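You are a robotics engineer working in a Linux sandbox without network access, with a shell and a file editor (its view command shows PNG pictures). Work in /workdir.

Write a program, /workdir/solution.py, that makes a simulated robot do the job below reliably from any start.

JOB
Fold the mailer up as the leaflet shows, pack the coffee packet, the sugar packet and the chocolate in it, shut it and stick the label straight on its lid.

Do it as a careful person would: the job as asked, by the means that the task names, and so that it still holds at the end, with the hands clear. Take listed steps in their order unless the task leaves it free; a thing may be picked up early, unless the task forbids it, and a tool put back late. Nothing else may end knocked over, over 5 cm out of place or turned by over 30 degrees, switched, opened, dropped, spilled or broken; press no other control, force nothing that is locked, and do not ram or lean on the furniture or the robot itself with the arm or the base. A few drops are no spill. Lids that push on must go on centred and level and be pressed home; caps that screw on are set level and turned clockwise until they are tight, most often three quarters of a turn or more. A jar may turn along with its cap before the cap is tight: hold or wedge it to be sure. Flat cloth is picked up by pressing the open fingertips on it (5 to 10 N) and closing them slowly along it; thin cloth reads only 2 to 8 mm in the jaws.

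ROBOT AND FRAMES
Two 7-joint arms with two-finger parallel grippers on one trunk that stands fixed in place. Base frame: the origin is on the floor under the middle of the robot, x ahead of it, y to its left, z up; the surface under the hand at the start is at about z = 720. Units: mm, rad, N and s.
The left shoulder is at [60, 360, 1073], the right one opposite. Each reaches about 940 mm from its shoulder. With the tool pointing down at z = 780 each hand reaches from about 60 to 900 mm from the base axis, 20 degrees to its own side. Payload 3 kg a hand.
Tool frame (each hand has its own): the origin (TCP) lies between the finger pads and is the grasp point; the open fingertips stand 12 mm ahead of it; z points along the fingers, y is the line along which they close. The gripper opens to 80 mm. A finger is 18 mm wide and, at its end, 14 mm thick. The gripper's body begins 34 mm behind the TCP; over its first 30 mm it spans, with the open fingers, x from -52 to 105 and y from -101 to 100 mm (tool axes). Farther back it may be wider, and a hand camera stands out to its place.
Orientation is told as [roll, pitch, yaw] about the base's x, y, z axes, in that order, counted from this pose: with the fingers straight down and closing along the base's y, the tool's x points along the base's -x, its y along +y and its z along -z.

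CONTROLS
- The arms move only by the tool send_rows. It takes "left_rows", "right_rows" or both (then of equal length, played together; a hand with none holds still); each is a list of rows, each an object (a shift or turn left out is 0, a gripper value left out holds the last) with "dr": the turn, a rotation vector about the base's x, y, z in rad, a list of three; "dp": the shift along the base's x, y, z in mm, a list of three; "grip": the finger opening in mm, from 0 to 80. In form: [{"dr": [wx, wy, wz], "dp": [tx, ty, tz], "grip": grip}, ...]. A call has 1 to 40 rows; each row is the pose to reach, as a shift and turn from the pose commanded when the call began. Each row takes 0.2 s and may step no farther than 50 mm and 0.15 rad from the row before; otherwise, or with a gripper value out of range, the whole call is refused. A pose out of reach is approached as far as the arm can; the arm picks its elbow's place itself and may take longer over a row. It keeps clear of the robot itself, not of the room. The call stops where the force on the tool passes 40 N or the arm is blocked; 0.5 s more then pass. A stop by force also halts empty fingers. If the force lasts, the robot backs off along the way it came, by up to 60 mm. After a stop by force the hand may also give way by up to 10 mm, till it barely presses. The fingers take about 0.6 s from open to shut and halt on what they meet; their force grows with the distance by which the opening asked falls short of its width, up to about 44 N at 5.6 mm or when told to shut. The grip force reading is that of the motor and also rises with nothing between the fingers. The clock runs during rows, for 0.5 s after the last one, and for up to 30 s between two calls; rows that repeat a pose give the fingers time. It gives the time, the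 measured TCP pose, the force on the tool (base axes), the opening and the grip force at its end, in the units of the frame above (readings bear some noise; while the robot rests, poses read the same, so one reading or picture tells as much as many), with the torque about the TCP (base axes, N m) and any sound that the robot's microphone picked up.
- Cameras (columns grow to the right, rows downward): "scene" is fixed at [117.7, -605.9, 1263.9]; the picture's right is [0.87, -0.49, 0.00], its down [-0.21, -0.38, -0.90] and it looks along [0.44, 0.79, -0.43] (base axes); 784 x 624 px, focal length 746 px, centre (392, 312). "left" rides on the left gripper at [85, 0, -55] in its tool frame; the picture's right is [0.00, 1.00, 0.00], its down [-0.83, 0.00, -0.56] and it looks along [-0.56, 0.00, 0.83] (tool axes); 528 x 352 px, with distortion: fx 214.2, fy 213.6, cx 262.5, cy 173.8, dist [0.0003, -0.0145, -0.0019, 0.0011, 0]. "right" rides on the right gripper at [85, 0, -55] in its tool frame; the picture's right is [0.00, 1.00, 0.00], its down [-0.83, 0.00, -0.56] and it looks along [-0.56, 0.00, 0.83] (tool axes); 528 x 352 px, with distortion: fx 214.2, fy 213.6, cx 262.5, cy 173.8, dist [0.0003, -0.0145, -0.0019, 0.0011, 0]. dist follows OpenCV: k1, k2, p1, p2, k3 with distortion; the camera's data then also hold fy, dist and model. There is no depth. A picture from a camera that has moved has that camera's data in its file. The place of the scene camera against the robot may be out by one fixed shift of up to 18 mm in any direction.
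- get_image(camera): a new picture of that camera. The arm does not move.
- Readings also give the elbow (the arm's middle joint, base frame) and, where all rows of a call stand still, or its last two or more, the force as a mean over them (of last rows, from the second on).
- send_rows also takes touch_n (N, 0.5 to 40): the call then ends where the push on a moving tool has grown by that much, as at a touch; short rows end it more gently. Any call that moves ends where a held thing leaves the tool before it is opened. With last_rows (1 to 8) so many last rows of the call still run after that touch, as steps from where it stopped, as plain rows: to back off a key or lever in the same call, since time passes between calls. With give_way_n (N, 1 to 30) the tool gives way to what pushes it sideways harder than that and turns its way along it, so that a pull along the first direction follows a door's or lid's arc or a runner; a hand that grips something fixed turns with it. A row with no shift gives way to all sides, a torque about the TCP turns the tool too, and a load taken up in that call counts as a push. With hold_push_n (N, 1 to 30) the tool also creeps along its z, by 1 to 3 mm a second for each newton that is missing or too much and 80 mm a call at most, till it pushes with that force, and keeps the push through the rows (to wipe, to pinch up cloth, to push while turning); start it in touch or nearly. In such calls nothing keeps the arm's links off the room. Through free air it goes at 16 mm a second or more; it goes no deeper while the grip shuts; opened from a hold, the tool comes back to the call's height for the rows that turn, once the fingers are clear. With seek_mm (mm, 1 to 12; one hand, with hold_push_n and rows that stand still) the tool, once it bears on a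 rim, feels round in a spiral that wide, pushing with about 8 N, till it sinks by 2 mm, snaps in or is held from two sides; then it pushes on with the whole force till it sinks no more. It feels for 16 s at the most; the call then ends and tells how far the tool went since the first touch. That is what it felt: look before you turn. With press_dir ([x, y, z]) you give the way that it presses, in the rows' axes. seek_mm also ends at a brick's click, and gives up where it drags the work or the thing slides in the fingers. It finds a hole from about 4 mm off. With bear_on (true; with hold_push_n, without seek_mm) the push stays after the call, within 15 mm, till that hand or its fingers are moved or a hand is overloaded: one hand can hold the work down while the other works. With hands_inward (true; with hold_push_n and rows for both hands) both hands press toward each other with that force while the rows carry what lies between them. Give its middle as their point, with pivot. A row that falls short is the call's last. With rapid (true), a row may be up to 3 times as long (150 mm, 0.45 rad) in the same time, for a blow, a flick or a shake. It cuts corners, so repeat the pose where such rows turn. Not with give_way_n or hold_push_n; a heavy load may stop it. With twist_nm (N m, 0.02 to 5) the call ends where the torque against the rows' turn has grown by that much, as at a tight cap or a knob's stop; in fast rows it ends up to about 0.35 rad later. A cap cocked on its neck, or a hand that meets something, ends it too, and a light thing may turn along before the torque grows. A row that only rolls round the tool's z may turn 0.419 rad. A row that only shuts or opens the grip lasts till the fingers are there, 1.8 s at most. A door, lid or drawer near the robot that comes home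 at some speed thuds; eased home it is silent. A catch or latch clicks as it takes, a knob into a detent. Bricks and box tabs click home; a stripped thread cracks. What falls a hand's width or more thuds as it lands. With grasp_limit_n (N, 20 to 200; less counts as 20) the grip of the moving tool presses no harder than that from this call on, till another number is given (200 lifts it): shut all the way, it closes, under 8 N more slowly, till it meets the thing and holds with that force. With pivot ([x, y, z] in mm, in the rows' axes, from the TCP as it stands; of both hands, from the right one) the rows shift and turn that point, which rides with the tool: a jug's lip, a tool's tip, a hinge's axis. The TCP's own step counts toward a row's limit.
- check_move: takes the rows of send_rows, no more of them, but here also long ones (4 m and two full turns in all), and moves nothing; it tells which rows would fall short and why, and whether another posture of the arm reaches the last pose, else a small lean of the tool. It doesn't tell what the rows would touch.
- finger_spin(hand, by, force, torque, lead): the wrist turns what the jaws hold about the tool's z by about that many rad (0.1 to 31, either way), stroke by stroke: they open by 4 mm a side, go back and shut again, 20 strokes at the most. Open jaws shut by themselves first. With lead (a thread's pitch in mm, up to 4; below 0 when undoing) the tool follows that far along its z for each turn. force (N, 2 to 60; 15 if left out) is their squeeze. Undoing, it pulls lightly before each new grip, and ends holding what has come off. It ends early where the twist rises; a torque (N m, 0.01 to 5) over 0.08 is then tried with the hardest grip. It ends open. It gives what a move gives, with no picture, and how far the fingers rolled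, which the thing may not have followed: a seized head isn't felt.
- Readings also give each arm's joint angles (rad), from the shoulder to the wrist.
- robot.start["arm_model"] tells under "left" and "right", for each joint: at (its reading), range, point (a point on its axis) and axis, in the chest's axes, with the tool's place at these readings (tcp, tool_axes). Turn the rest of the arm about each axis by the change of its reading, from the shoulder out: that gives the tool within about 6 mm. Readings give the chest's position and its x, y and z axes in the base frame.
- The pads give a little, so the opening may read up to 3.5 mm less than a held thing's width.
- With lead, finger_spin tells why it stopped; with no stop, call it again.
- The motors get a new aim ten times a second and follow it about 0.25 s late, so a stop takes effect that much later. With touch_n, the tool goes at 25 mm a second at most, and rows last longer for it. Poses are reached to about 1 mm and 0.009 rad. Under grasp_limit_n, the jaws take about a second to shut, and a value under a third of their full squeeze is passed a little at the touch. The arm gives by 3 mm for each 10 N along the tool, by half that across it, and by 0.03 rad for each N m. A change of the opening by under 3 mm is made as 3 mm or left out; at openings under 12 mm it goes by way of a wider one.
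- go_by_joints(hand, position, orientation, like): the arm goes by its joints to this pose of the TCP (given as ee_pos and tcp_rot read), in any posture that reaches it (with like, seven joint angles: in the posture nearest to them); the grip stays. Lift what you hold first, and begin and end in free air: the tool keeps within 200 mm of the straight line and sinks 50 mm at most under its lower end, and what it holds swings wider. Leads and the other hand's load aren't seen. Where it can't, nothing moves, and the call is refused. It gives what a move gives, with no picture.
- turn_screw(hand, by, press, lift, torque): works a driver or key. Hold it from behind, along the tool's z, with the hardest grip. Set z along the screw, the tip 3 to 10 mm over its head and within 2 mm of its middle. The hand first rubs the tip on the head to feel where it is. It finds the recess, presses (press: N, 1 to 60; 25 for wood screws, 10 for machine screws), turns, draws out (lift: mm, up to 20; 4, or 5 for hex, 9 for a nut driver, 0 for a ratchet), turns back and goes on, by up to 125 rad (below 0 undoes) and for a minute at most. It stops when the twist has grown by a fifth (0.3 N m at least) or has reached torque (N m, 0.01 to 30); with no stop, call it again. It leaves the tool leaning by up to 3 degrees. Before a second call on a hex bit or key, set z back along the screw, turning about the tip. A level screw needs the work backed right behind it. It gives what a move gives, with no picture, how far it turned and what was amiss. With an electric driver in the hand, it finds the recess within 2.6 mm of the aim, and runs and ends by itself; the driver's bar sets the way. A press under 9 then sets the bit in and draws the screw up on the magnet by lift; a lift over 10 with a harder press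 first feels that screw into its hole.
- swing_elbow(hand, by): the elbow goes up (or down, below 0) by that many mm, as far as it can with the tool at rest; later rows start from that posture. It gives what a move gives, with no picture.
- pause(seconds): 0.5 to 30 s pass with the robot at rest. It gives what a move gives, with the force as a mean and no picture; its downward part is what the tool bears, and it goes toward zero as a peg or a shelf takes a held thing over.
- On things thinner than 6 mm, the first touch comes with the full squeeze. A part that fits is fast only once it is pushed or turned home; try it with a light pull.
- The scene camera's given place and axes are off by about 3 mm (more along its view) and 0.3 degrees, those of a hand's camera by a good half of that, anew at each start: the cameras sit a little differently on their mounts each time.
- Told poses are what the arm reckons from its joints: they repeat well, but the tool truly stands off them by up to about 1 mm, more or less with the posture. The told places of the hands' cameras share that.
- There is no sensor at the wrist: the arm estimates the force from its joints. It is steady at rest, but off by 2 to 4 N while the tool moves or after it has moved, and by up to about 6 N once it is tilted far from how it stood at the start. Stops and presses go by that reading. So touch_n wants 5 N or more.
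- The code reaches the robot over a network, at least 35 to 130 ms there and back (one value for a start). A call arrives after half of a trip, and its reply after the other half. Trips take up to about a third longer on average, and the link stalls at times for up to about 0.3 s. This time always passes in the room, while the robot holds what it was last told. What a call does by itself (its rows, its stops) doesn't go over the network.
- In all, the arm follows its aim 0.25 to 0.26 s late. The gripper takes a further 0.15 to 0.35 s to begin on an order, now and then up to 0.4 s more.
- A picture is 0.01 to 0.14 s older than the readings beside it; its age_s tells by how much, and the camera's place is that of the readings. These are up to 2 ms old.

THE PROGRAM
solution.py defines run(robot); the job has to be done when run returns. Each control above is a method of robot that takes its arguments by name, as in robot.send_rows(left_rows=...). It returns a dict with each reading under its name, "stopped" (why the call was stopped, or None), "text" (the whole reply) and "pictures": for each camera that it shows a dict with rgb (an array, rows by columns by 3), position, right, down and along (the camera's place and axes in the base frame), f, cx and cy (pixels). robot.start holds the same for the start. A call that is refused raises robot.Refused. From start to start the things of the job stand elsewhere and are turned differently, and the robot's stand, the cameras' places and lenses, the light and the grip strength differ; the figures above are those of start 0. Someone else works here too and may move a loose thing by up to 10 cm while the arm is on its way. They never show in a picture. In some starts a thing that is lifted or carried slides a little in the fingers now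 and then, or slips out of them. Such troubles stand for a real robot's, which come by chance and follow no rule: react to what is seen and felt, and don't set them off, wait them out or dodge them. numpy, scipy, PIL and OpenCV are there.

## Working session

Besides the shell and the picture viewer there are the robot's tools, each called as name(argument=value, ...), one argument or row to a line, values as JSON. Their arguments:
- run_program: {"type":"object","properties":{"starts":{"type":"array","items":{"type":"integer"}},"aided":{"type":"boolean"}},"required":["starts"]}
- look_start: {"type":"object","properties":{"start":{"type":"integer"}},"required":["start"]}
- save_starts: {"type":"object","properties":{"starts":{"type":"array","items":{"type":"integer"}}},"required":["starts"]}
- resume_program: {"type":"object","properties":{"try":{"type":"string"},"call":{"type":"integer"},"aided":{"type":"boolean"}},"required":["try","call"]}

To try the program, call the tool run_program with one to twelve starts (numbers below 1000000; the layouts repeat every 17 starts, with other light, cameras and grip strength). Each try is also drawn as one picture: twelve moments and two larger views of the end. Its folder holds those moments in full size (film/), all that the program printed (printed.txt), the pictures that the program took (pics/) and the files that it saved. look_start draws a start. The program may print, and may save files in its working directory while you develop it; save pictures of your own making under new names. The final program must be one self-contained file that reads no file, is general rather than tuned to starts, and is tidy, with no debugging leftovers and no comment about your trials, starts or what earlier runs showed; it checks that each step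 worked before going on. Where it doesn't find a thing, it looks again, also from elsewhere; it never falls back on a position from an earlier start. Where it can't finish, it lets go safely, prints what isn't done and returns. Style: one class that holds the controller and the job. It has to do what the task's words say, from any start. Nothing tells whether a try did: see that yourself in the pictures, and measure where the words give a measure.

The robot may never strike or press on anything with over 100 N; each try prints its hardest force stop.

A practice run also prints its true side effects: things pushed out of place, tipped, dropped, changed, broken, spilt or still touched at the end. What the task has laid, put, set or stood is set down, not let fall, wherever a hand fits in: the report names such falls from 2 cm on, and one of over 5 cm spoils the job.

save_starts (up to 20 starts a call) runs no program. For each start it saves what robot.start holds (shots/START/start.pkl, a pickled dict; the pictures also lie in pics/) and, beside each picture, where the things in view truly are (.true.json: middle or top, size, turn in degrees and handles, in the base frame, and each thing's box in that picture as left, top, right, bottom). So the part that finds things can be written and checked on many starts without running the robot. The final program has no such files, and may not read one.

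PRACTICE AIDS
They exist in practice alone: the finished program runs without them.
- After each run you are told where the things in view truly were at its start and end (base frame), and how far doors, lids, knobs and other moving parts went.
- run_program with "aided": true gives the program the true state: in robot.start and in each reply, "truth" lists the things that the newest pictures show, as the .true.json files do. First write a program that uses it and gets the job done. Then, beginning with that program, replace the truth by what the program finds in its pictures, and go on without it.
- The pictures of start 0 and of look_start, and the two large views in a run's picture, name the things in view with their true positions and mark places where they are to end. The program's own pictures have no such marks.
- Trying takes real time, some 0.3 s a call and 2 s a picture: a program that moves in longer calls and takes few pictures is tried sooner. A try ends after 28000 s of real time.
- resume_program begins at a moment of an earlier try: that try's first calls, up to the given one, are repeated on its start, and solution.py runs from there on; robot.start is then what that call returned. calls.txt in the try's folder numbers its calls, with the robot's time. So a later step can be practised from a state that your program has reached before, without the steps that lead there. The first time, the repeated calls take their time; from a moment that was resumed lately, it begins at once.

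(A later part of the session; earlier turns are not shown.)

```bash
cd /workdir/fin; wc -l *.py; cat a_geo.py
```

```text
  327 a_geo.py
  267 b_see.py
   94 c_ctl.py
  896 d_job.py
   59 fake.py
   17 mk.py
  135 z_dev.py
 1795 total
"""Fold a roll-end mailer, pack three packets in it, shut it and label its lid.

Units are mm, N and degrees. The mailer frame lies on the table under the middle of the
mailer's base, with X to its right and Y toward its lid. A tool pose is (position, axes,
opening). Poses at the mailer are written for its right side; the left hand mirrors them.
"""
import re
from contextlib import suppress

import cv2
import numpy as np
from scipy.optimize import minimize
from scipy.spatial.transform import Rotation

TABLE = 720.0
HANDS = ('left', 'right')
OTHER = {'left': 'right', 'right': 'left'}
SIDE = {'left': -1, 'right': 1}
X, Y, Z = np.eye(3)
DOWN = np.diag([-1.0, 1.0, -1.0])
ROOM = 20  # wanted between the work and other things
TIP = 12.2  # from the TCP to the fingertips
FINGER_CORNER = np.array([9, -14, TIP])  # a corner of the shut fingers, in tool axes
WRIST = 207  # from the TCP back to the wrist
SHOULDERS = {'left': (60, 360, 1073), 'right': (60, -360, 1073)}
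CRAMPED = 310  # a wrist comes no nearer to its shoulder
HAND_PARTS = (((-32, 32), (-102, 102), (-100, -34)),  # body
              ((-55, -32), (-20, 20), (-82, -46)),  # plug
              ((75, 116), (-17, 17), (-82, -48)),  # camera
              ((-44, 44), (-44, 44), (-160, -100)),  # flange
              ((-54, 54), (-54, 54), (-265, -160)))  # wrist


# ---------------------------------------------------------------- geometry

def unit(vector):
    return np.asarray(vector, float) / np.linalg.norm(vector)


def sin(degrees):
    return np.sin(np.radians(degrees))


def cos(degrees):
    return np.cos(np.radians(degrees))


def turn(rotation_vector):
    return Rotation.from_rotvec(np.radians(rotation_vector)).as_matrix()


def wrapped(degrees, period=360):
    return (degrees + period / 2) % period - period / 2


def blend(table, key):
    """Interpolate the other columns of a table at a value of its first."""
    keys, *columns = np.array(table, float).T
    return [np.interp(key, keys, column) for column in columns]


def on_table(place):
    """Axes and origin of the frame that lies at (x, y, yaw) on the table."""
    return turn(place[2] * Z), np.array([place[0], place[1], TABLE])


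def placed(points, frame):
    return np.asarray(points, float) @ frame[0].T + frame[1]


def along_outline(polygon, spacing):
    """Points spread along a counter-clockwise polygon, and the outward normals at them."""
    points, normals = [], []
    for a, b in zip(polygon, np.roll(polygon, -1, 0)):
        count = max(1, round(np.linalg.norm(b - a) / spacing))
        points += [(*a + (b - a) * (k + 0.5) / count, 0) for k in range(count)]
        normals += [np.cross(unit([*b - a, 0]), Z)] * count
    return np.array(points), np.array(normals)


def box_points(spans, spacing=25):
    axes = [np.linspace(low, high, int((high - low) / spacing) + 2) for low, high in spans]
    return np.stack(np.meshgrid(*axes), -1).reshape(-1, len(spans))


def hand_boxes(opening):
    finger = (opening / 2, opening / 2 + 14)
    return HAND_PARTS + tuple(((-9, 9), span, (-34, TIP)) for span in (finger, (-finger[1], -finger[0])))


def hand_points(pose, spacing=25):
    points = np.vstack([box_points(box, spacing) for box in hand_boxes(pose[2])])
    return points @ pose[1].T + pose[0]


# ---------------------------------------------------------------- the mailer

def blank_panels():
    """name -> (parent, point on the crease, direction away from the crease, flat outline)."""
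    middle = [('base', None, (0, 69), (0, -1), [(108.3, -69), (108.3, 69)]),
              ('front', 'base', (0, -69), (0, -1), [(6, -133), (10, -141.5), (105, -141.5), (105, -69)]),
              ('back', 'base', (0, 69), (0, 1), [(105, 69), (105, 142)]),
              ('lid', 'back', (0, 142), (0, 1), [(96.7, 142), (96.7, 276.6)]),
              ('tuck', 'lid', (0, 276.6), (0, 1), [(91.5, 276.6), (91.5, 328), (78, 342)])]
    sides = [('front ear', 'front', [(105, -139), (145, -137), (169, -124), (169, -72), (105, -72)]),
             ('back ear', 'back', [(105, 72), (169, 72), (169, 124), (145, 137), (105, 139)]),
             ('wing', 'lid', [(96.7, 145), (120, 152), (140, 171), (159, 200), (159, 246), (96.7, 269)]),
             ('outer wall', 'base', [(108.3, -69), (181.2, -69), (181.2, 69), (108.3, 69)]),
             ('wall top', 'outer wall', [(181.2, -65.5), (188.1, -65.5), (188.1, 65.5), (181.2, 65.5)]),
             ('inner wall', 'wall top', [(188.1, -65.5), (259, -63), (259, 63), (188.1, 65.5)])]
    panels = {name: (parent, (*crease, 0), (*away, 0), np.array(half + [(-x, y) for x, y in half[::-1]]))
              for name, parent, crease, away, half in middle}
    for hand, side in SIDE.items():
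        for name, parent, outline in sides:
            panels[f'{hand} {name}'] = (parent if parent in panels else f'{hand} {parent}',
                                        (side * outline[0][0], 0, 0), (side, 0, 0),
                                        np.array(outline)[::side] * (side, 1))
    return panels


PANELS = blank_panels()


def panel_frames(shape):
    """name -> frame that takes a panel from the flat blank into the mailer frame.

    A shape gives the angles of the creases; that of the base is its tilt about the back crease,
    and 'lift' is how far that crease is off the table."""
    frames = {None: (np.eye(3), (1.5 + shape.get('lift', 0)) * Z)}
    for name, (parent, crease, away, _) in PANELS.items():
        fold = turn(np.cross(away, Z) * shape.get(name, 0))
        frames[name] = frames[parent][0] @ fold, placed(crease - fold @ crease, frames[parent])
    del frames[None]
    return frames


def spot(shape, panel, point):
    return placed(point, panel_frames(shape)[panel])


def outline_points(shape, spacing=20):
    return np.vstack([placed(along_outline(PANELS[name][3], spacing)[0], frame)
                      for name, frame in panel_frames(shape).items()])


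# ---------------------------------------------------------------- tool poses

def pointing(fingers, camera):
    """Tool axes with the fingers along one direction and the camera toward another."""
    z = unit(fingers)
    x = unit(camera - z * np.dot(camera, z))
    return np.c_[x, np.cross(z, x), z]


def leaning(right=0, back=0, camera=0):
    """Tool axes with the wrist leaning toward X and Y, and the camera at an angle from X."""
    return turn((-back, right, 0)) @ turn(camera * Z) @ pointing(-Z, X)


def upright(x, y, z, camera=0, opening=80):
    return np.array([x, y, z], float), leaning(camera=camera), opening


def shifted(pose, *offset):
    return pose[0] + offset, pose[1], pose[2]


def backed(pose, distance):
    return shifted(pose, *-distance * pose[1][:, 2])


def opened(pose, opening):
    return pose[0], pose[1], opening


def mirrored(pose, hand):
    side = SIDE[hand]
    return pose[0] * (side, 1, 1), pose[1] * [[side], [1], [1]] * (1, side, 1), pose[2]


def sweep(pose_at, start, end, step=9):
    return [pose_at(value) for value in np.linspace(start, end, int(abs(end - start) / step) + 2)]


def touching(shape, panel, point, axes, opening=0):
    """The pose whose leading fingertip corner lies on the outer face of a panel."""
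    frame = panel_frames(shape)[panel]
    reach = opening / 2 + 14
    corners = np.array([(x, y, TIP) for x in (-9, 9) for y in (-reach, reach)]) @ axes.T
    lead = corners @ frame[0][:, 2]
    weights = np.exp((lead - lead.max()) / 2)
    return placed((*point, -1.5), frame) - weights @ corners / weights.sum(), axes, opening


def under_wing(back, contact=None):
    """Shut fingers under the wing, lifting lid and back wall to an angle; `contact` is their point on the wing."""
    pitch, skew, lag, x, y, lid = blend([(22, 9, 10, 20, 121, 222, 8), (40, 2, 8, 24, 121, 222, 11), (50, -2, 8, 22, 121, 222, 10),
                                         (65, -20, 10, 14, 113, 222, 7), (80, -32, 4, 3, 107, 211, 5),
                                         (140, -35, 0, 0, 107, 181, 8)], back)
    x, y = (x, y) if contact is None else contact
    frames = panel_frames({'back': back, 'lid': lid, 'right wing': 0.6 * (x - 94)})
    axes = frames['lid'][0] @ turn(skew * Z) @ pointing((-cos(pitch), 0, -sin(pitch)), Z) @ turn(lag * Z)
    return placed((x, y, -1.5), frames['right wing']) - axes @ FINGER_CORNER, axes, 0


def behind_back_wall(back):
    return touching({'back': back}, 'back', (20, 124), leaning(0, 18, 90), 60)


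def before_lid(angle):
    """Shut fingers on the lid's inner face, pushing it over backward."""
    return upright(20, 69 + 250 * cos(angle) - 15.5 * sin(angle), 13.5 + 250 * sin(angle) + 2 * cos(angle), 0, 0)


def on_front_wall(tilt=0, wall=90, lift=0, opening=0):
    """Jaws on the top of the front wall."""
    frame = panel_frames({'base': tilt, 'front': wall, 'lift': lift})['front']
    return placed((75, -123, 0), frame), turn((90 - wall - tilt) * X) @ leaning(10), opening


def on_side_wall(opening=0):
    return np.array([104.7, -42, 60]), leaning(0, -18, -90), opening


def on_wing(back, wing, opening=5):
    frame = panel_frames({'back': back, 'right wing': wing})['right wing']
    return placed((140, 230, 0), frame), frame[0] @ pointing((-sin(28), -cos(28), 0), X), opening


def behind_back_ear(ear, back):
    *lean, height, wall = blend([(-22, 35, -8, -10, 49, back), (30, 27, -9, -40, 48, 88), (90, 20, -14, -85, 50, 82),
                                 (125, 20.7, -16.7, -104, 48.7, 70), (142, 21, -18, -113, 48, 70)], ear)
    return touching({'back': wall, 'right back ear': ear}, 'right back ear', (157, 69 + height), leaning(*lean))


def behind_front_ear(ear):
    *lean, height = blend([(-14, 5, 0, -85, 43), (70, 3, 0, -95, 46), (145, 10, 0, -100, 48)], ear)
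    return touching({'front': 90, 'right front ear': ear}, 'right front ear', (155, -69 - height), leaning(*lean))


def behind_wing(wing):
    *lean, height = blend([(-66, 14, 14, 20, 88), (-20, 18, 12, 0, 85), (40, 20, -6, -40, 85),
                           (90, 12, -16, -85, 85), (155, 0, -24, -90, 85)], wing)
    return touching({'back': 89, 'right wing': wing}, 'right wing', (148.7, 142 + height), leaning(*lean))


def from_side(x, z, pitch, opening, across, y=-25):
    """Fingers pointing inward and down, with the tip's point `across` outward of their middle on (x, z)."""
    axes = pointing((-cos(pitch), 0, -sin(pitch)), -Y)
    return np.array([x, y, z]) - TIP * axes[:, 2] - across * np.array([sin(pitch), 0, -cos(pitch)]), axes, opening


def under_flap(angle):
    """Shut fingers under the side flap, lifting it to an angle."""
    radius, depth, pitch = blend([(20, 134, 15, 58), (40, 130, 6, 50), (50, 128, 1.5, 50), (90, 122, 1.5, 50)], angle)
    return from_side(108.3 + radius * cos(angle) + depth * sin(angle),
                     1.5 + radius * sin(angle) - depth * cos(angle), pitch, 0, -14, -30)


def beside_flap(lift):
    """Shut fingers under the end of the flat side flap while the base is tilted back."""
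    return from_side(248, 31 + lift, 58, 0, -14, -30)


def over_side_wall(angle):
    """One finger rolls the inner wall over the top while the other opens to stay outside."""
    opening = np.interp(angle, (10, 55), (0, 54))
    return from_side(105 - 42 * sin(angle) + 4 * cos(angle), 76 + 42 * cos(angle) + 3 * sin(angle),
                     50, opening, -opening / 2)


def astride_side_wall(x, z, pitch, gap, opening=None):
    """Jaws `gap` apart astride the rolled wall, the outer fingertip on (x, z)."""
    return opened(from_side(x, z, pitch, gap, gap / 2), gap if opening is None else opening)


def behind_tuck(back):
    """Shut fingers behind the top of the upright lid."""
    return upright(*spot({'back': back}, 'tuck', (50, 342, 0)) + (0, 9, -4), -90, 0)


def on_tuck(tuck, lid, opening=0):
    frame = panel_frames({'back': 90, 'lid': lid, 'tuck': tuck})['tuck']
    return placed((56, 320.6, 0), frame) + Z, frame[0] @ pointing(-Y, X), opening


def astride_tuck(lid, tuck, radius, slant, slack=0):
    """Jaws astride the tuck's crease: one fingertip on the tuck, the other on the lid."""
    contact = radius * np.array([0, cos(tuck), sin(tuck)]) + 1.5 * np.array([0, sin(tuck), -cos(tuck)])
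    fingers, across = -np.array([0, cos(slant), sin(slant)]), np.array([0, sin(slant), -cos(slant)])
    opening = (contact[2] + 1.5) / cos(slant) + slack
    frame = panel_frames({'back': 90, 'lid': lid})['lid']
    position = contact + across * opening / 2 - TIP * fingers + 276.6 * Y
    return placed(position, frame), frame[0] @ pointing(fingers, X), opening


def on_lid(lid, lean=0, opening=80):
    """The rear finger presses on the lid."""
    axes = leaning(0, -lean)
    point = spot({'back': 90, 'lid': lid}, 'lid', (0, 246, -1.5))
    return point - axes @ (0, -opening / 2, TIP), axes, opening


def at_label(ahead, up, pitch=52, opening=0):
    """Jaws that point down at a label's near end, in a frame on the label's middle."""
    return np.array([0.0, ahead, up]), pointing((0, cos(pitch), -sin(pitch)), X), opening


def holding_label(angle, radius=98, up=0, pitch=40):
    """Jaws on the label's near end, which they swing down about its far end on the lid."""
    tips = at_label(-radius * cos(angle), radius * sin(angle), pitch)
    return shifted(backed(tips, TIP), LABEL_OFFSET, 59, LID + 2 + up)


VIEW = np.array([215.0, -10, 290]), leaning(18), 80
ROCKING = upright(0, -138, 15, -90)  # fingertips on the rim of the flat front wall
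ON_BASE = np.array([0, -20, 17.0]), turn(20 * Z) @ leaning(0, -17, -90), 80  # fingertips pressed on the base, clear of the rising lid
BESIDE_BOX = upright(310, -20, 140, -90)
SURVEY = {'left': (np.array([500.0, 370, 1020]), DOWN, 80), 'right': (np.array([480.0, -320, 1020]), DOWN, 80)}
BOARD, FEEDER, LID = 8, 75, 74  # their heights
BOX = (220, 142, LID)
PINCH = 8.5  # how far down a packet's sides the fingertips reach
PACKETS = {'coffee packet': (56, -15), 'sugar packet': (-58, 15), 'chocolate': (-2, 0)}  # X in the box, lean of the hand
SIZES = {'coffee packet': (110, 52, 20), 'sugar packet': (90, 48, 18), 'chocolate': (100, 45, 17), 'label': (76, 114, 0)}
LABEL_OFFSET = 19  # to the right of the lid's middle, as the leaflet shows
UPRIGHT = {'base': 0, 'lift': 0, 'front': 90}  # the mailer as a hand holds it by its front wall
EAR_ANGLE = 72  # an ear that stands in this far fits under the side wall
```

```bash
cd /workdir/fin; cat b_see.py
```

```text
# ---------------------------------------------------------------- pictures

def project(picture, points):
    """Pixel coordinates of base-frame points."""
    axes = np.transpose([picture['right'], picture['down'], picture['along']])
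    x, y, depth = np.moveaxis((points - picture['position']) @ axes, -1, 0)
    x, y = x / np.maximum(depth, 1e-3), y / np.maximum(depth, 1e-3)
    k1, k2, p1, p2, k3 = picture['dist']
    r2 = np.minimum(x * x + y * y, 3)
    radial = 1 + r2 * (k1 + r2 * (k2 + r2 * k3))
    return np.stack([picture['f'] * (x * radial + 2 * p1 * x * y + p2 * (r2 + 2 * x * x)) + picture['cx'],
                     picture['fy'] * (y * radial + 2 * p2 * x * y + p1 * (r2 + 2 * y * y)) + picture['cy']], -1)


def remounted(picture, error):
    """The picture with its camera shifted along and turned about its own axes."""
    axes = np.transpose([picture['right'], picture['down'], picture['along']])
    right, down, along = (axes @ turn(error[3:])).T
    return {**picture, 'position': picture['position'] + axes @ error[:3], 'right': right, 'down': down, 'along': along}


def sample(image, pixels):
    """Values of an image at a 2-D array of pixel coordinates; zero outside of it."""
    return cv2.remap(image, np.clip(pixels, -9, 9999).astype(np.float32), None, cv2.INTER_LINEAR)


def slopes(image, blur):
    """Gradients, scaled so that they tell the height of a step."""
    smooth = cv2.GaussianBlur(image, (0, 0), blur) * np.hypot(blur, 1) * 2.5
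    return np.stack(np.gradient(smooth, axis=(1, 0)), -1)


def prepared(picture):
    """A hand camera's picture with its colours, edges and the part that the open fingers leave clear."""
    logs = np.log(picture['rgb'].astype(np.float32) + 10)
    v, u = np.indices(logs.shape[:2])
    across, down = np.abs(u - picture['cx']) / picture['f'], (v - picture['cy']) / picture['fy']
    clear = np.where(across > 0.3, down < 0.22, down < 0.62)
    clear[:3] = clear[:, :3] = clear[:, -3:] = False
    warmth = cv2.GaussianBlur(logs[..., 1] - logs[..., 2], (0, 0), 1)
    edges = {blur: np.dstack([slopes(logs[..., 0] - logs[..., 2], blur), slopes(logs.mean(2), blur)]).astype(np.float32)
             for blur in (1, 3)}
    return {**picture, 'logs': logs, 'clear': clear.astype(np.float32), 'edges': edges,
            'brown': np.clip((warmth - 0.08) / 0.1, 0, 1) * clear.astype(np.float32)}


def top_view(picture, image, xs, ys, height=0):
    """An image of that picture as it lies on a level over the table, a row for each x."""
    grid = np.stack(np.meshgrid(xs, ys, [TABLE + height], indexing='ij'), -1)[:, :, 0]
    return sample(image, project(picture, grid))


# ---------------------------------------------------------------- seeing the table and the things on it

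def rises(profiles, length=6):
    """By how much values grow at each place along the rows."""
    return cv2.filter2D(profiles, -1, np.repeat([[-1.0, 1.0]], length, 1) / length, borderType=cv2.BORDER_REPLICATE)


def front_edge(pictures):
    """x at which the floor's colour gives way to that of the wood."""
    xs, ys, steps = np.arange(150.0, 460), np.arange(-380.0, 381, 10), []
    for picture in pictures:
        warmth = top_view(picture, picture['logs'][..., 1] - picture['logs'][..., 2], xs, ys).T
        clear = cv2.erode(top_view(picture, picture['clear'], xs, ys).T, np.ones((1, 15)))
        steps.append(np.clip(rises(warmth), 0, 0.5) * (clear > 0.99))
    return xs[np.argmax(np.vstack(steps).sum(0))] - 0.5


def right_end(picture, beyond):
    """y of the dark gap that parts the table from the higher counter on its right."""
    xs, ys = np.arange(400.0, 700, 10), np.arange(beyond, beyond - 300, -2.0)
    light = top_view(picture, picture['logs'].mean(2), xs, ys)
    falls = -np.median(rises(light), 0)
    return ys[np.argmax(falls > 0.6 * min(1, falls.max()))]


def likeness(picture, name):
    """0 to 1 for each pixel: how much it has the colour of that thing."""
    red, green, blue = np.moveaxis(picture['logs'], -1, 0)
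    redness, warmth = red - green, green - blue
    if name == 'label':
        white = max(np.percentile(blue[picture['clear'] > 0], 99.5), np.log(200))
        return (np.clip((blue - white + 0.57) / 0.45, 0, 1) * np.clip((blue - red + 0.42) / 0.2, 0, 1)).astype(np.float32)
    return np.clip({'coffee packet': (redness - warmth) / 0.4, 'sugar packet': (warmth - 1.3 * np.abs(redness)) / 0.4,
                    'chocolate': (0.05 - redness) / 0.25}[name], 0, 1)


def search_block(picture, name, size, level):
    """The place on a level where a rectangle of the thing's size and colour stands out most."""
    xs, ys = np.arange(250.0, 950, 3), np.arange(-650.0, 750, 3)
    image = top_view(picture, likeness(picture, name) * picture['clear'], xs, ys, level + size[2])
    offsets = np.stack(np.meshgrid(*[np.arange(-84, 85, 3)] * 2, indexing='ij'), -1)
    best = -np.inf, None
    for yaw in range(0, 180, 6):
        beyond = np.max(np.abs(offsets @ turn(yaw * Z)[:2, :2]) - np.divide(size[:2], 2), -1)
        inside, around = beyond < 0, (beyond > 3) & (beyond < 16)
        scores = cv2.filter2D(image, -1, inside / inside.sum() - 1.5 * around / around.sum())
        i, j = np.unravel_index(np.argmax(scores), scores.shape)
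        best = max(best, (scores[i, j], (xs[i], ys[j], yaw)))
    return np.array(best[1])


def fit_block(picture, name, size, level):
    """How clearly (0 to 1) a flat block that lies on a level shows, the middle of its top, and its yaw."""
    image = likeness(picture, name)
    rim, outward = along_outline(np.array([(-1, -1), (1, -1), (1, 1), (-1, 1)]) * size[:2] / 2, 3)

    def contrast(place, blur):
        frame = on_table(place)
        points, normals = placed(rim + level * Z, frame), outward @ frame[0].T
        points[:, 2] += size[2] * (np.sum(normals * (picture['position'] - points), 1) < 0)
        pixels = project(picture, points + np.multiply.outer(np.linspace(-blur, blur, 6), normals))
        values = sample(image, pixels)
        return np.mean((values[:3] - values[3:]).mean(0) * sample(picture['clear'], pixels).min(0))
    place = search_block(picture, name, size, level)
    for blur in (8, 3):
        simplex = place + np.vstack([np.zeros(3), np.eye(3)]) * blur / 2
        place = minimize(lambda trial: -contrast(trial, blur), place, method='Nelder-Mead',
                         options={'initial_simplex': simplex, 'xatol': 0.05}).x
    return contrast(place, 7), np.array([*place[:2], TABLE + level + size[2]]), place[2]


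# ---------------------------------------------------------------- seeing the mailer

def blank_raster():
    """The flat blank at a pixel a millimetre, each panel drawn with its number."""
    raster = np.zeros((800, 800), np.uint8)
    for number, (*_, outline) in enumerate(PANELS.values(), 1):
        cv2.fillPoly(raster, [np.round(outline + 400).astype(np.int32)], number)
    return raster


RASTER = blank_raster()
OUTLINES = {name: along_outline(outline, 7) for name, (*_, outline) in PANELS.items()}
PANEL_OF_POINT = np.concatenate([[name] * len(points) for name, (points, _) in OUTLINES.items()])


def mailer_edges(place, shape):
    """Base-frame points on the panels' outlines, with their outward directions and their panels' normals."""
    axes, origin = on_table(place)
    parts = [(placed(OUTLINES[name][0], frame), OUTLINES[name][1] @ frame[0].T, np.tile(frame[0][:, 2], (len(OUTLINES[name][0]), 1)))
             for name, frame in panel_frames(shape).items()]
    points, outward, normals = (np.vstack(part) @ axes.T for part in zip(*parts))
    return points + origin, outward, normals


def edges_in_view(picture, place, shape):
    """Pixels of the outline points, their outward directions there, and how well each can be seen."""
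    points, outward, normals = mailer_edges(place, shape)
    axes, origin = on_table(place)
    eye, beside = (picture['position'] - origin) @ axes, (points + 4 * outward - origin) @ axes
    weights = np.minimum(1, np.abs(np.sum(normals * (points - picture['position']), 1)) / 60)
    for number, (turned, shift) in enumerate(panel_frames(shape).values(), 1):
        start, ends = (eye - shift) @ turned, (beside - shift) @ turned
        reached = ends[:, 2] * np.sign(start[2]) < 1.5
        hits = start + (ends - start) * (start[2] / np.where(reached, start[2] - ends[:, 2] + 1e-9, 1))[:, None]
        u, v = np.clip(hits[:, :2] + 400.5, 0, 799).astype(int).T
        weights[reached & (RASTER[v, u] == number)] = 0
    pixels = project(picture, points)
    along = project(picture, points + np.cross(normals, outward)) - pixels
    across = along[:, ::-1] * (1, -1) / (np.linalg.norm(along, axis=1, keepdims=True) + 1e-9)
    across *= np.sign(np.sum(across * (project(picture, points + outward) - pixels), 1, keepdims=True))
    thickness = project(picture, points + 1.5 * normals) - pixels
    pixels += thickness * np.sign(np.sum(thickness * across, 1, keepdims=True))
    return pixels, across, weights * np.minimum(1, 2 * np.linalg.norm(along, axis=1)) * sample(picture['clear'], pixels[None])[0]


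def edge_strength(picture, pixels, across, blur):
    """0 to 1: how much the picture looks like the rim of card, which is paler in colour than the table."""
    steps = sample(picture['edges'][blur], pixels)
    colour, light = np.sum(steps[..., :2] * across, -1), np.sum(steps[..., 2:] * across, -1)
    strength = np.tanh(np.hypot(np.maximum(colour, 0) / 0.3, light / 0.7))
    return strength * sample(picture['brown'], pixels - (1.5 + blur) * across)


def agreement(pictures, place, shape, blur=1, slack=(-1, 0, 1)):
    """Edge strength at each outline point and the points' weights, a row for each picture."""
    strengths, weights = [], []
    for picture in pictures:
        pixels, across, weight = edges_in_view(picture, place, shape)
        strengths.append(edge_strength(picture, pixels + np.multiply.outer(slack, across), across, blur).max(0))
        weights.append(weight)
    return np.array(strengths), np.array(weights)


def search_places(pictures, place, shape, reach, swing):
    """The place within `reach` mm and `swing` degrees whose outline meets most edges."""
    shifts = box_points([(-reach, reach)] * 2, 5)
    shifts = np.c_[shifts, np.zeros(len(shifts))]
    best = -np.inf, place
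    for yaw in np.arange(-swing, swing + 1, 2):
        turned, scores = place + (0, 0, yaw), 0
        points = mailer_edges(turned, shape)[0]
        for picture in pictures:
            _, across, weights = edges_in_view(picture, turned, shape)
            seen = np.flatnonzero(weights > 0.3)[::2]
            if len(seen):
                scores += edge_strength(picture, project(picture, points[seen] + shifts[:, None]), across[seen], 3) @ weights[seen]
        if np.max(scores) > best[0]:
            best = np.max(scores), turned + shifts[np.argmax(scores)]
    return best[1]


def scan_crease(pictures, place, shape, name, expected, spread):
    """The angle of a crease, within `spread` of the expected one, that explains most edges."""
    def score(angle):
        strengths, weights = agreement(pictures, place, {**shape, name: angle}, slack=(-2, -1, 0, 1, 2))
        return np.sum((strengths - 0.3) * weights) - 2 * ((angle - expected) / spread) ** 2
    return max(np.linspace(expected - spread, expected + spread, 2 * int(spread / 2) + 1), key=score)


def refine(scene, values, expected, spreads):
    """Adjust values, within their spreads of the expected ones, to pull the outline onto the nearest edges.

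    `scene` turns the values into pictures, a place and a shape."""
    offsets = np.arange(-8, 8.1, 0.5)[:, None]

    def outline(values):
        pictures, place, shape = scene(values)
        points = mailer_edges(place, shape)[0]
        return np.array([project(picture, points) for picture in pictures])
    for reach in (4, 3, 3, 2, 2, 1.5, 1.5, 1.2, 1.2):
        pictures, place, shape = scene(values)
        motion = (np.array([outline(values + 0.01 * nudge) for nudge in np.eye(len(values))]) - outline(values)) / 0.01
        matrix, pull = np.diag(4 / spreads ** 2), 4 * (expected - values) / spreads ** 2
        for k, picture in enumerate(pictures):
            pixels, across, weights = edges_in_view(picture, place, shape)
            profile = edge_strength(picture, pixels + offsets[..., None] * across, across, 1)
            peaks = (profile >= np.roll(profile, 1, 0)) & (profile > np.roll(profile, -1, 0))
            votes = peaks * profile ** 2 * np.exp(-(offsets / reach) ** 2 / 2)
            trust = 0.3 * weights * votes.sum(0) / (votes.sum(0) + 0.1)
            effects = np.sum(motion[:, k] * across, -1)
            matrix += effects * trust @ effects.T
            pull += effects * trust @ (np.sum(votes * offsets, 0) / (votes.sum(0) + 1e-9))
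        values = values + np.linalg.solve(matrix, pull)
    return values


def mounting_errors(pictures, place):
    """How each hand's camera sits off its nominal place, from several pictures of the flat blank."""
    def errors(values):
        return dict(zip(HANDS, values[3:].reshape(2, 6)))

    def scene(values):
        return [remounted(picture, errors(values)[hand]) for hand, picture in pictures], values[:3], {}
    expected = np.r_[place, np.zeros(12)]
    return errors(refine(scene, expected, expected, np.r_[20, 20, 5, np.repeat([2, 0.25, 2, 0.25], 3)]))


def fit_mailer(pictures, place, shape, guess, reach, swing):
    """Score, share of the visible outline that is met, place and shape of the best fit to the pictures."""
    expected = np.r_[place, [value for value, _ in guess.values()]]
    spreads = np.r_[reach, reach, swing, [spread for _, spread in guess.values()]]
    shape = {**shape, **dict(zip(guess, expected[3:]))}

    def scene(values):
        return pictures, values[:3], {**shape, **dict(zip(guess, values[3:]))}
    for limits in ((reach, swing), (5, 0)):
        place = search_places(pictures, place, shape, *limits)
        for name in guess:
            shape[name] = scan_crease(pictures, place, shape, name, *guess[name])
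        _, place, shape = scene(refine(scene, np.r_[place, [shape[name] for name in guess]], expected, spreads))
    strengths, weights = agreement(pictures, place, shape)
    return np.sum((strengths - 0.3) * weights), np.sum((strengths > 0.35) * weights) / (np.sum(weights) + 20), place, shape
```

```bash
cd /workdir/fin; cat c_ctl.py; cat mk.py; cat z_dev.py; cat /workdir/dev/x5.py
```

```text
# ---------------------------------------------------------------- arm motion

def lean_and_yaw(axes, hand):
    """Split tool axes into a lean from upright and a yaw within the reach of that wrist."""
    pivot = np.cross(-Z, axes[:, 2])
    size = np.linalg.norm(pivot)
    lean = pivot / max(size, 1e-9) * np.degrees(np.arctan2(size, -axes[2, 2]))
    level = turn(-lean) @ axes @ DOWN
    middle = 85 if hand == 'right' else -55
    return np.array([*lean, middle + wrapped(np.degrees(np.arctan2(level[1, 0], level[0, 0])) - middle)])


def rows_between(hand, start, end, step):
    """Poses from one base-frame pose to the next, each within a row's reach of the last."""
    first, last = lean_and_yaw(start[1], hand), lean_and_yaw(end[1], hand)
    count = max(1, int(np.ceil(np.linalg.norm(end[0] - start[0]) / step)))
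    while True:
        shares = np.linspace(0, 1, count + 1)[:, None]
        angles = np.radians(first + (last - first) * shares)
        turns = Rotation.from_rotvec(angles[:, :3]) * Rotation.from_rotvec(angles[:, 3:] * Z)
        if (turns[1:] * turns[:-1].inv()).magnitude().max() <= 0.147:
            positions = start[0] + (end[0] - start[0]) * shares
            return [(p, axes, end[2]) for p, axes in zip(positions, turns.as_matrix() @ DOWN)][1:]
        count += 1


def arm_chain(model, joints):
    """Tool position and axes, and each joint's point and axis, from the chest."""
    axes, origin, points, directions = np.eye(3), np.zeros(3), [], []
    for point, axis, angle in zip(model['point'], model['axis'], joints - np.array(model['at'])):
        points.append(axes @ point + origin)
        directions.append(axes @ unit(axis))
        step = Rotation.from_rotvec(directions[-1] * angle).as_matrix()
        axes, origin = step @ axes, step @ (origin - points[-1]) + points[-1]
    return axes @ model['tcp'] + origin, axes @ np.transpose(model['tool_axes']), np.array(points), np.array(directions)


def posture(model, hand, position, axes, now, elbow_out=110):
    """Joint angles for a tool pose (from the chest) with the elbow up and a little outward."""
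    low, high = np.transpose(model['range'])
    found = []
    for wrist in (-2.5, -0.8, 1.0):
        joints = np.array([0.2, 0.1, 0.2, 2.4, 0, 0.8, wrist])
        for _ in range(60):
            tcp, tool, points, directions = arm_chain(model, joints)
            outward = -SIDE[hand] * unit(np.cross(Z, position - 200 * axes[:, 2] - points[0]))
            error = np.r_[(position - tcp) / 300, Rotation.from_matrix(axes @ tool.T).as_rotvec(),
                          (elbow_out - (points[3] - points[0]) @ outward) / 300]
            jacobian = np.r_[np.cross(directions, tcp - points).T / 300, directions.T,
                             [np.cross(directions, points[3] - points) @ outward / 300 * (np.arange(7) < 3)]]
            step = jacobian.T @ np.linalg.solve(jacobian @ jacobian.T + 1e-3 * np.eye(7), error)
            joints = np.clip(joints + step * min(1, 0.3 / (np.abs(step).max() + 1e-9)), low + 0.05, high - 0.05)
        strain = 0.3 * abs(joints[4]) + max(0, -joints[5]) + 0.05 * abs(joints[6] + 0.8)
        found.append((20 * np.linalg.norm(error) + strain, joints.tolist()))
    joints = np.array(min(found)[1])
    twin = np.r_[wrapped(joints[0] + np.pi, 2 * np.pi), -joints[1], wrapped(joints[2] + np.pi, 2 * np.pi), joints[3:]]
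    return min(joints, twin, key=lambda q: np.abs(q - now).sum() + 6 * np.maximum(np.abs(q[[0, 2]]) - 1.6, 0).sum())


def blocks_in_the_way(things, table_end):
    """name -> (place, size) of the blocks that stand for what is on and beside the table."""
    label, yaw = things['label'][0], wrapped(things['label'][1] + 90, 180) - 90
    row = unit((things['chocolate'][0] - things['coffee packet'][0]) * (1, 1, 0))
    board = np.mean([things[name][0] for name in PACKETS], 0) + 7 * row
    bearing = np.degrees(np.arctan2(row[1], row[0]))
    return {'counter': ((600, table_end - 500, 0), (1200, 1000, 90)),
            'feeder': ((*(label + turn(yaw * Z) @ (14 * Y))[:2], yaw), (120, 145, FEEDER + 1)),
            'board': ((*board[:2], bearing), (270, 150, BOARD)),
            'rim of the board': ((*(board + 132 * row)[:2], bearing), (10, 150, 30)),
            **{name: ((*things[name][0][:2], things[name][1]), np.add(SIZES[name], (6, 6, BOARD))) for name in PACKETS}}


def distances(points, place, size):
    """How far base-frame points are from a block that stands on the table; negative inside it."""
    axes, origin = on_table(place)
    beyond = np.abs((points - origin) @ axes) - np.multiply(size, (0.5, 0.5, 1))
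    return np.linalg.norm(np.maximum(beyond, 0), axis=1) + np.minimum(beyond.max(1), 0)


def footprint(shape, **poses):
    """What a mailer of this shape and the hands in these poses take up near the table, and where the wrists are."""
    poses = [(hand, mirrored(pose, hand)) for hand in poses for pose in poses[hand]]
    points = np.vstack([outline_points(shape)] + [hand_points(pose, 35) for _, pose in poses])
    return points[points[:, 2] < 110], [(hand, backed(pose, WRIST)[0]) for hand, pose in poses]


def clearance(work, place, obstacles):
    """The least room that a footprint has at a place: to blocks on the table, and to the shoulders."""
    points, wrists = work
    frame = on_table(place)
    gaps = [np.linalg.norm(placed(wrist, frame) - SHOULDERS[hand]) - CRAMPED for hand, wrist in wrists]
    return min(gaps + [distances(placed(points, frame), *block).min() for block in obstacles.values()])
#!/usr/bin/env python3
"""mk.py [last=N] [from=RUN:STEP] [x=extra.py]  builds the development solution.py"""
import sys,glob,pickle,base64,ast
o=dict(a.split('=') for a in sys.argv[1:])
src=''.join(open(f).read() for f in sorted(glob.glob('/workdir/fin/[a-y]_*.py')))
if 'final' in o:
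    src+='\n\ndef run(robot):\n    MailerJob(robot).run()\n'
else:
    src+=open('/workdir/fin/z_dev.py').read(); saved='None'
    if 'from' in o:
        r,k=o['from'].split(':'); r,n=(r.split('s')+['*'])[:2]; d=glob.glob('/workdir/runs/%03d_start%s'%(int(r),n))[0]
        m=pickle.load(open(glob.glob(d+'/**/marks.pkl',recursive=True)[0],'rb'))[int(k)]
        saved='pickle.loads(base64.b64decode(%r))'%base64.b64encode(pickle.dumps(m)); print('resume',d.split('/')[-1],'call',m['calls'])
    if 'strict' in o: src+='STRICT = True\n'
    if 'x' in o: src+=open(o['x']).read()
    src+='\ndef run(robot):\n    Dev(robot, %s).go(%s)\n'%(saved,o.get('last',99))
ast.parse(src); open('/workdir/solution.py','w').write(src)


# ================================================================ development harness
import pickle, base64, traceback
np.set_printoptions(suppress=True, linewidth=220, precision=1)
TN = {n: 'mailer ' + {'front': 'front wall', 'back': 'back wall', 'tuck': 'tuck flap'}.get(n, n.replace('wing', 'lid wing')) for n in PANELS if n != 'base'}
MID = {'front': ((0, -69), (0, -105.2)), 'back': ((0, 69), (0, 105.6)), 'lid': ((0, 142), (0, 209.4)), 'tuck': ((0, 276.6), (0, 309.8))}
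for _h, _s in SIDE.items():
    for _n, _p, _c in (('front ear', (105, -106.3), None), ('back ear', (105, 106.3), None), ('wing', (96.7, 207.8), None), ('outer wall', (108.3, 0), (145, 0)), ('wall top', (181.2, 0), (184.8, 0)), ('inner wall', (188.1, 0), (224.1, 0))):
        MID[_h + ' ' + _n] = ((_s * _p[0], _p[1]), _c and (_s * _c[0], _c[1]))
def fit_truth(T, place, shape):
    from scipy.optimize import least_squares
    seen = {k: T[n]['now'] for k, n in TN.items() if n in T}
    free = [k for k in ['base', 'lift', 'back', 'lid', 'front'] + [h + n for h in HANDS for n in (' outer wall', ' wall top')] if k not in seen]
    if place is None: place = np.array([450., 0, -90])
    if len(seen) < 2: return None, seen, seen, 0
    x0 = np.r_[place, 0, [shape.get(k, 0) for k in free]]
    def res(x):
        F = panel_frames({**seen, **dict(zip(free, x[4:]))}); G = on_table(x[:3]); Rr = turn(x[3] * Y); r = []
        def w(p, f): return placed(placed((*p, 0), f) @ Rr.T, G)
        if 'mailer' in T: r += list(w((0, 0), F['base']) - T['mailer']['centre'] - 0.3 * Z)
        for k in seen:
            t = T[TN[k]]; r += list(w(MID[k][0], F[k]) - t['pivot'] - 0.3 * Z)
            if MID[k][1]: r += list(w(MID[k][1], F[k]) - t['centre'] - 0.3 * Z)
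            r += list(60 * (G[0] @ Rr @ F[k][0] @ np.cross(PANELS[k][2], Z) - t['axis']))
        return np.r_[r, (x - x0) * 0.003]
    f = least_squares(res, x0, max_nfev=40); sd = np.sqrt(np.diag(np.linalg.inv(f.jac.T @ f.jac)))
    known = {**seen, **{k: v for k, v, e in zip(free, f.x[4:], sd[4:]) if e < 2.5}}
    return f.x[:3], known, known, f.x[3]
SKIP = ('send', 'travel', 'move', 'approach', 'grip', 'wait', 'travel_both', 'withdraw', 'release', 'press', 'bear', 'seize'); STRICT = False
def short(n): return ''.join(w[0] for w in n.split()).upper() if ' ' in n else n
class Counting:
    def __init__(s, robot, calls, pics): s.r = robot; s.calls = calls; s.pics = pics; s.Refused = robot.Refused; s.start = robot.start
    def __getattr__(s, k):
        f = getattr(s.r, k)
        def g(**kw):
            out = f(**kw); s.calls += 1; return out
        return g
class Dev(MailerJob):
    KEEP = ('aim', 'loaded', 'place', 'shape', 'edge', 'obstacles', 'arms', 'true_shape', 'mounting', 'holder', 'carrier')
    def __init__(s, robot, saved=None):
        super().__init__(Counting(robot, saved['calls'] if saved else 0, 0)); s.true_shape = {}; s.log = []; s.marks = {}; s.first = 0; s.tag = ''; s.T = {}; s.P = {}
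        s.aided = 'truth' in robot.start; s.out = open('dev.txt', 'w')
        if saved:
            s.__dict__.update(saved['state']); s.first = saved['step']
            if isinstance(s.obstacles, list): s.obstacles = dict(zip(['counter', 'feeder', 'board', 'rim of the board', *PACKETS], s.obstacles))
    def say(s, *a, loud=False):
        print(*a, file=s.out, flush=True)
        if loud: print(*a)
    def shot(s, c):
        r = s.robot.get_image(camera=c); p = r['pictures'][c]
        if c != 'scene': s.P[c] = {**{k: v for k, v in p.items() if k != 'rgb'}, 'call': s.robot.calls, 'png': cv2.imencode('.png', p['rgb'])[1].tobytes()}
        for t in r.get('truth', ()): s.T[t['name']] = t
        return p
    def see(s, tag, *names, cams=('scene',)):
        s.T = {}; s.P = {}
        for c in cams: cv2.imwrite('see_%s_%s.png' % (tag, c), s.shot(c)['rgb'][:, :, ::-1])
        place, seen, _, roll = fit_truth(s.T, s.place, {**s.true_shape, **s.shape}); s.true_shape.update(seen)
        s.say(' see', tag, 'c%d' % s.robot.calls, place, 'roll%.0f' % roll, *['%s=%.0f' % (short(k), seen[k]) for k in names if k in seen], *[np.round(s.state[h + '_contact_force']).astype(int) for h in HANDS], loud=True)
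    def picture(s, h): return remounted(prepared(s.shot(h)), s.mounting[h])
    def record(s, kind, **kw):
        s.log.append(dict(kind=kind, tag=s.tag, poses={h: s.pose(h) for h in HANDS}, mounting=s.mounting, pics=s.P, T=s.T, call=s.robot.calls, **kw))
    def match(s, guesses, hands):
        guess = {k: v for g in guesses for k, v in g.items()}
        s.T = {}; s.P = {}; prior = s.place.copy(), dict(s.shape); name = next(f.name for f in traceback.extract_stack()[-2::-1] if f.name != 'look'); pics = None
        try: pics = super().match(guesses, hands); return pics
        finally:
            place, seen, roll = None, {}, 0
            if s.aided:
                s.shot('scene'); place, seen, _, roll = fit_truth(s.T, s.place, {**s.true_shape, **s.shape}); s.true_shape.update(seen)
            s.record('look', name=name, holder=s.holder, hands=list(s.P), guess=guess, guesses=guesses, place=prior[0], shape=prior[1], got=(s.place.copy(), dict(s.shape)), true_place=place, true_shape=dict(s.true_shape), seen=seen, roll=roll)
            st, w = agreement(pics, s.place, s.shape) if pics else (np.zeros(1), np.zeros(1)); q = np.sum((st > 0.35) * w) / (w.sum() + 20)
            err = s.place - place if place is not None else np.zeros(3); d = {k: s.shape[k] - seen.get(k, s.shape[k]) for k in guess}
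            bad = np.any(np.abs(err) > (4, 4.5, 1.5)) or any(abs(v) > 9 for v in d.values()) or q < 0.55
            s.say(' %s c%d' % (name[:14], s.robot.calls), s.place.round().astype(int), 'e%s' % err if s.aided else '', 'q%.2f' % q,
                  ' '.join('%s=%.0f' % (short(k), s.shape[k]) + ('(%.0f)' % seen[k] if abs(d[k]) > 2.5 else '') for k in guess if guess[k][1] > 10 or abs(d[k]) > 2.5), loud=bad)
    def find(s, name):
        s.T = {}; s.P = {}; m, yaw = super().find(name); s.record('thing', name=name, got=(m, yaw)); t = s.T.get(name)
        err = np.r_[m - t['centre'] - SIZES[name][2] / 2 * Z, wrapped(yaw - t['yaw'], 180)] if t else np.zeros(4)
        s.say(' find', name, m, 'e%s' % err, loud=np.abs(err).max() > 12); return m, yaw
    def label_on_lid(s):
        r = super().label_on_lid(); s.say(' label', r and np.array(r)); return r
    def survey(s):
        super().survey(); s.say(' edge', s.edge, 'end', s.obstacles['counter'][0][1] + 500, 'mount', *s.mounting.values())
    def attempt(s, step, check, *a, **kw):
        def loud_step(*a):
            try: step(*a)
            except RuntimeError as e:
                s.say('  TROUBLE c%d' % s.robot.calls, str(e)[:110], [(f.name, f.lineno) for f in traceback.extract_tb(e.__traceback__) if f.name not in SKIP][1:], loud=True)
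                if STRICT: raise KeyError(str(e))
                raise
        def loud_check(*a):
            r = check(*a)
            if not r:
                s.say('  CHECK c%d' % s.robot.calls, check.__name__, a, loud=True)
                if STRICT: raise KeyError('check')
            return r
        super().attempt(loud_step, loud_check, *a, **kw)
    def send(s, paths, resume=2, **kw):
        if resume < 2: s.say("   RESUME c%d" % s.robot.calls, s.state["stopped"][:70], loud=True)
        for h, path in paths.items():
            prev = s.aim[h][0]; g = s.width(h)
            for p, R, gg in path:
                g = g if gg is None else gg; P = hand_points((p, R, g), 300); z = P[:, 2] - TABLE
                if z[:40].min() < 2 or (z[40:].min() < 2 and np.linalg.norm(p - prev) > 3.3 and not kw and h not in s.loaded and p[2] < prev[2]): raise RuntimeError('GUARD %s %s %.1f' % (h, p, z.min()))
                prev = p
        for h, path in paths.items():
            if abs(lean_and_yaw(path[-1][1], h)[3] - lean_and_yaw(s.aim[h][1], h)[3]) > 200: print('   SPIN', h)
        from scipy.spatial import cKDTree
        n = max(map(len, paths.values())); gap = 99
        for k in range(n):
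            q = [opened(paths[h][min(k, len(paths[h]) - 1)] if h in paths else s.aim[h], s.width(h)) for h in HANDS]
            if np.linalg.norm(q[0][0] - q[1][0]) < 420: gap = min(gap, cKDTree(hand_points(q[0], 12)).query(hand_points(q[1], 12), distance_upper_bound=30)[0].min())
        where = '%s:%d' % next((f.name, f.lineno) for f in traceback.extract_stack()[::-1] if f.name not in SKIP)
        if gap < 12: s.say('   HANDGAP %.0f' % gap, where, loud=gap < 4)
        try: super().send(paths, resume, **kw)
        finally:
            s.log.append(dict(kind='move', where=where, call=s.robot.calls, hands=list(paths), place=None if s.place is None else s.place.copy(), **{k: v for k, v in s.state.items() if k not in ('pictures', 'truth', 'arm_model')}))
            for l in s.state['text'].split('\n'):
                if 'heard' in l: s.say('  ', l[:60], where, loud='click' not in l)
                if 'leant' in l: s.say('   LEANT c%d' % s.robot.calls, l[4:16], l[-5:], where, loud=True)
                if 'out of reach' in l: s.say('   SHORT', l[:5], l[l.find('can:') + 4:][:110], where, loud=True)
    def go(s, last=99):
        try:
            for k, (_, method, *a) in enumerate(s.steps()):
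                if s.first <= k <= last:
                    s.marks[k] = dict(step=k, calls=s.robot.calls, state=pickle.loads(pickle.dumps({a: getattr(s, a) for a in s.KEEP})))
                    s.tag = k; s.say('#%d c%d' % (k, s.robot.calls)); method(*a)
            s.marks[min(last, k) + 1] = dict(step=min(last, k) + 1, calls=s.robot.calls, state={a: getattr(s, a) for a in s.KEEP}); s.say('DONE', loud=True)
        except (RuntimeError, KeyError, s.robot.Refused) as e:
            s.say('FAIL #%s' % s.tag, str(e)[:150], [(f.name, f.lineno) for f in traceback.extract_tb(e.__traceback__) if f.name not in SKIP][1:], loud=True)
            s.T = {}; s.P = {}; [s.shot(c) for c in ('left', 'right', 'scene')]; s.record('fail')
            if not STRICT: s.let_go()
        finally:
            pickle.dump(s.log, open('log.pkl', 'wb')); pickle.dump(s.marks, open('marks.pkl', 'wb'))
def exp(self):
    self.survey()
    self.peel_label(); self.say('held', self.holds_label(), np.round(self.state['right_joint angles'],2), loud=True)
    self.place=np.array([458.,0,-90])
    self.withdraw('left')
    goal=self.in_base('right', holding_label(52, up=120, pitch=62))
    t=self.tidy_arm
    def tidy(h): c=self.robot.calls; a=np.round(self.state[h+'_joint angles'],2).tolist(); t(h); self.say('tidy',self.robot.calls-c,a,np.round(self.state[h+'_joint angles'],2).tolist(),loud=True)
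    self.tidy_arm=tidy
    self.cross('right',goal)
    self.say('held', self.holds_label(),loud=True)
Dev.steps=lambda s:[('x',lambda:exp(s))]
```

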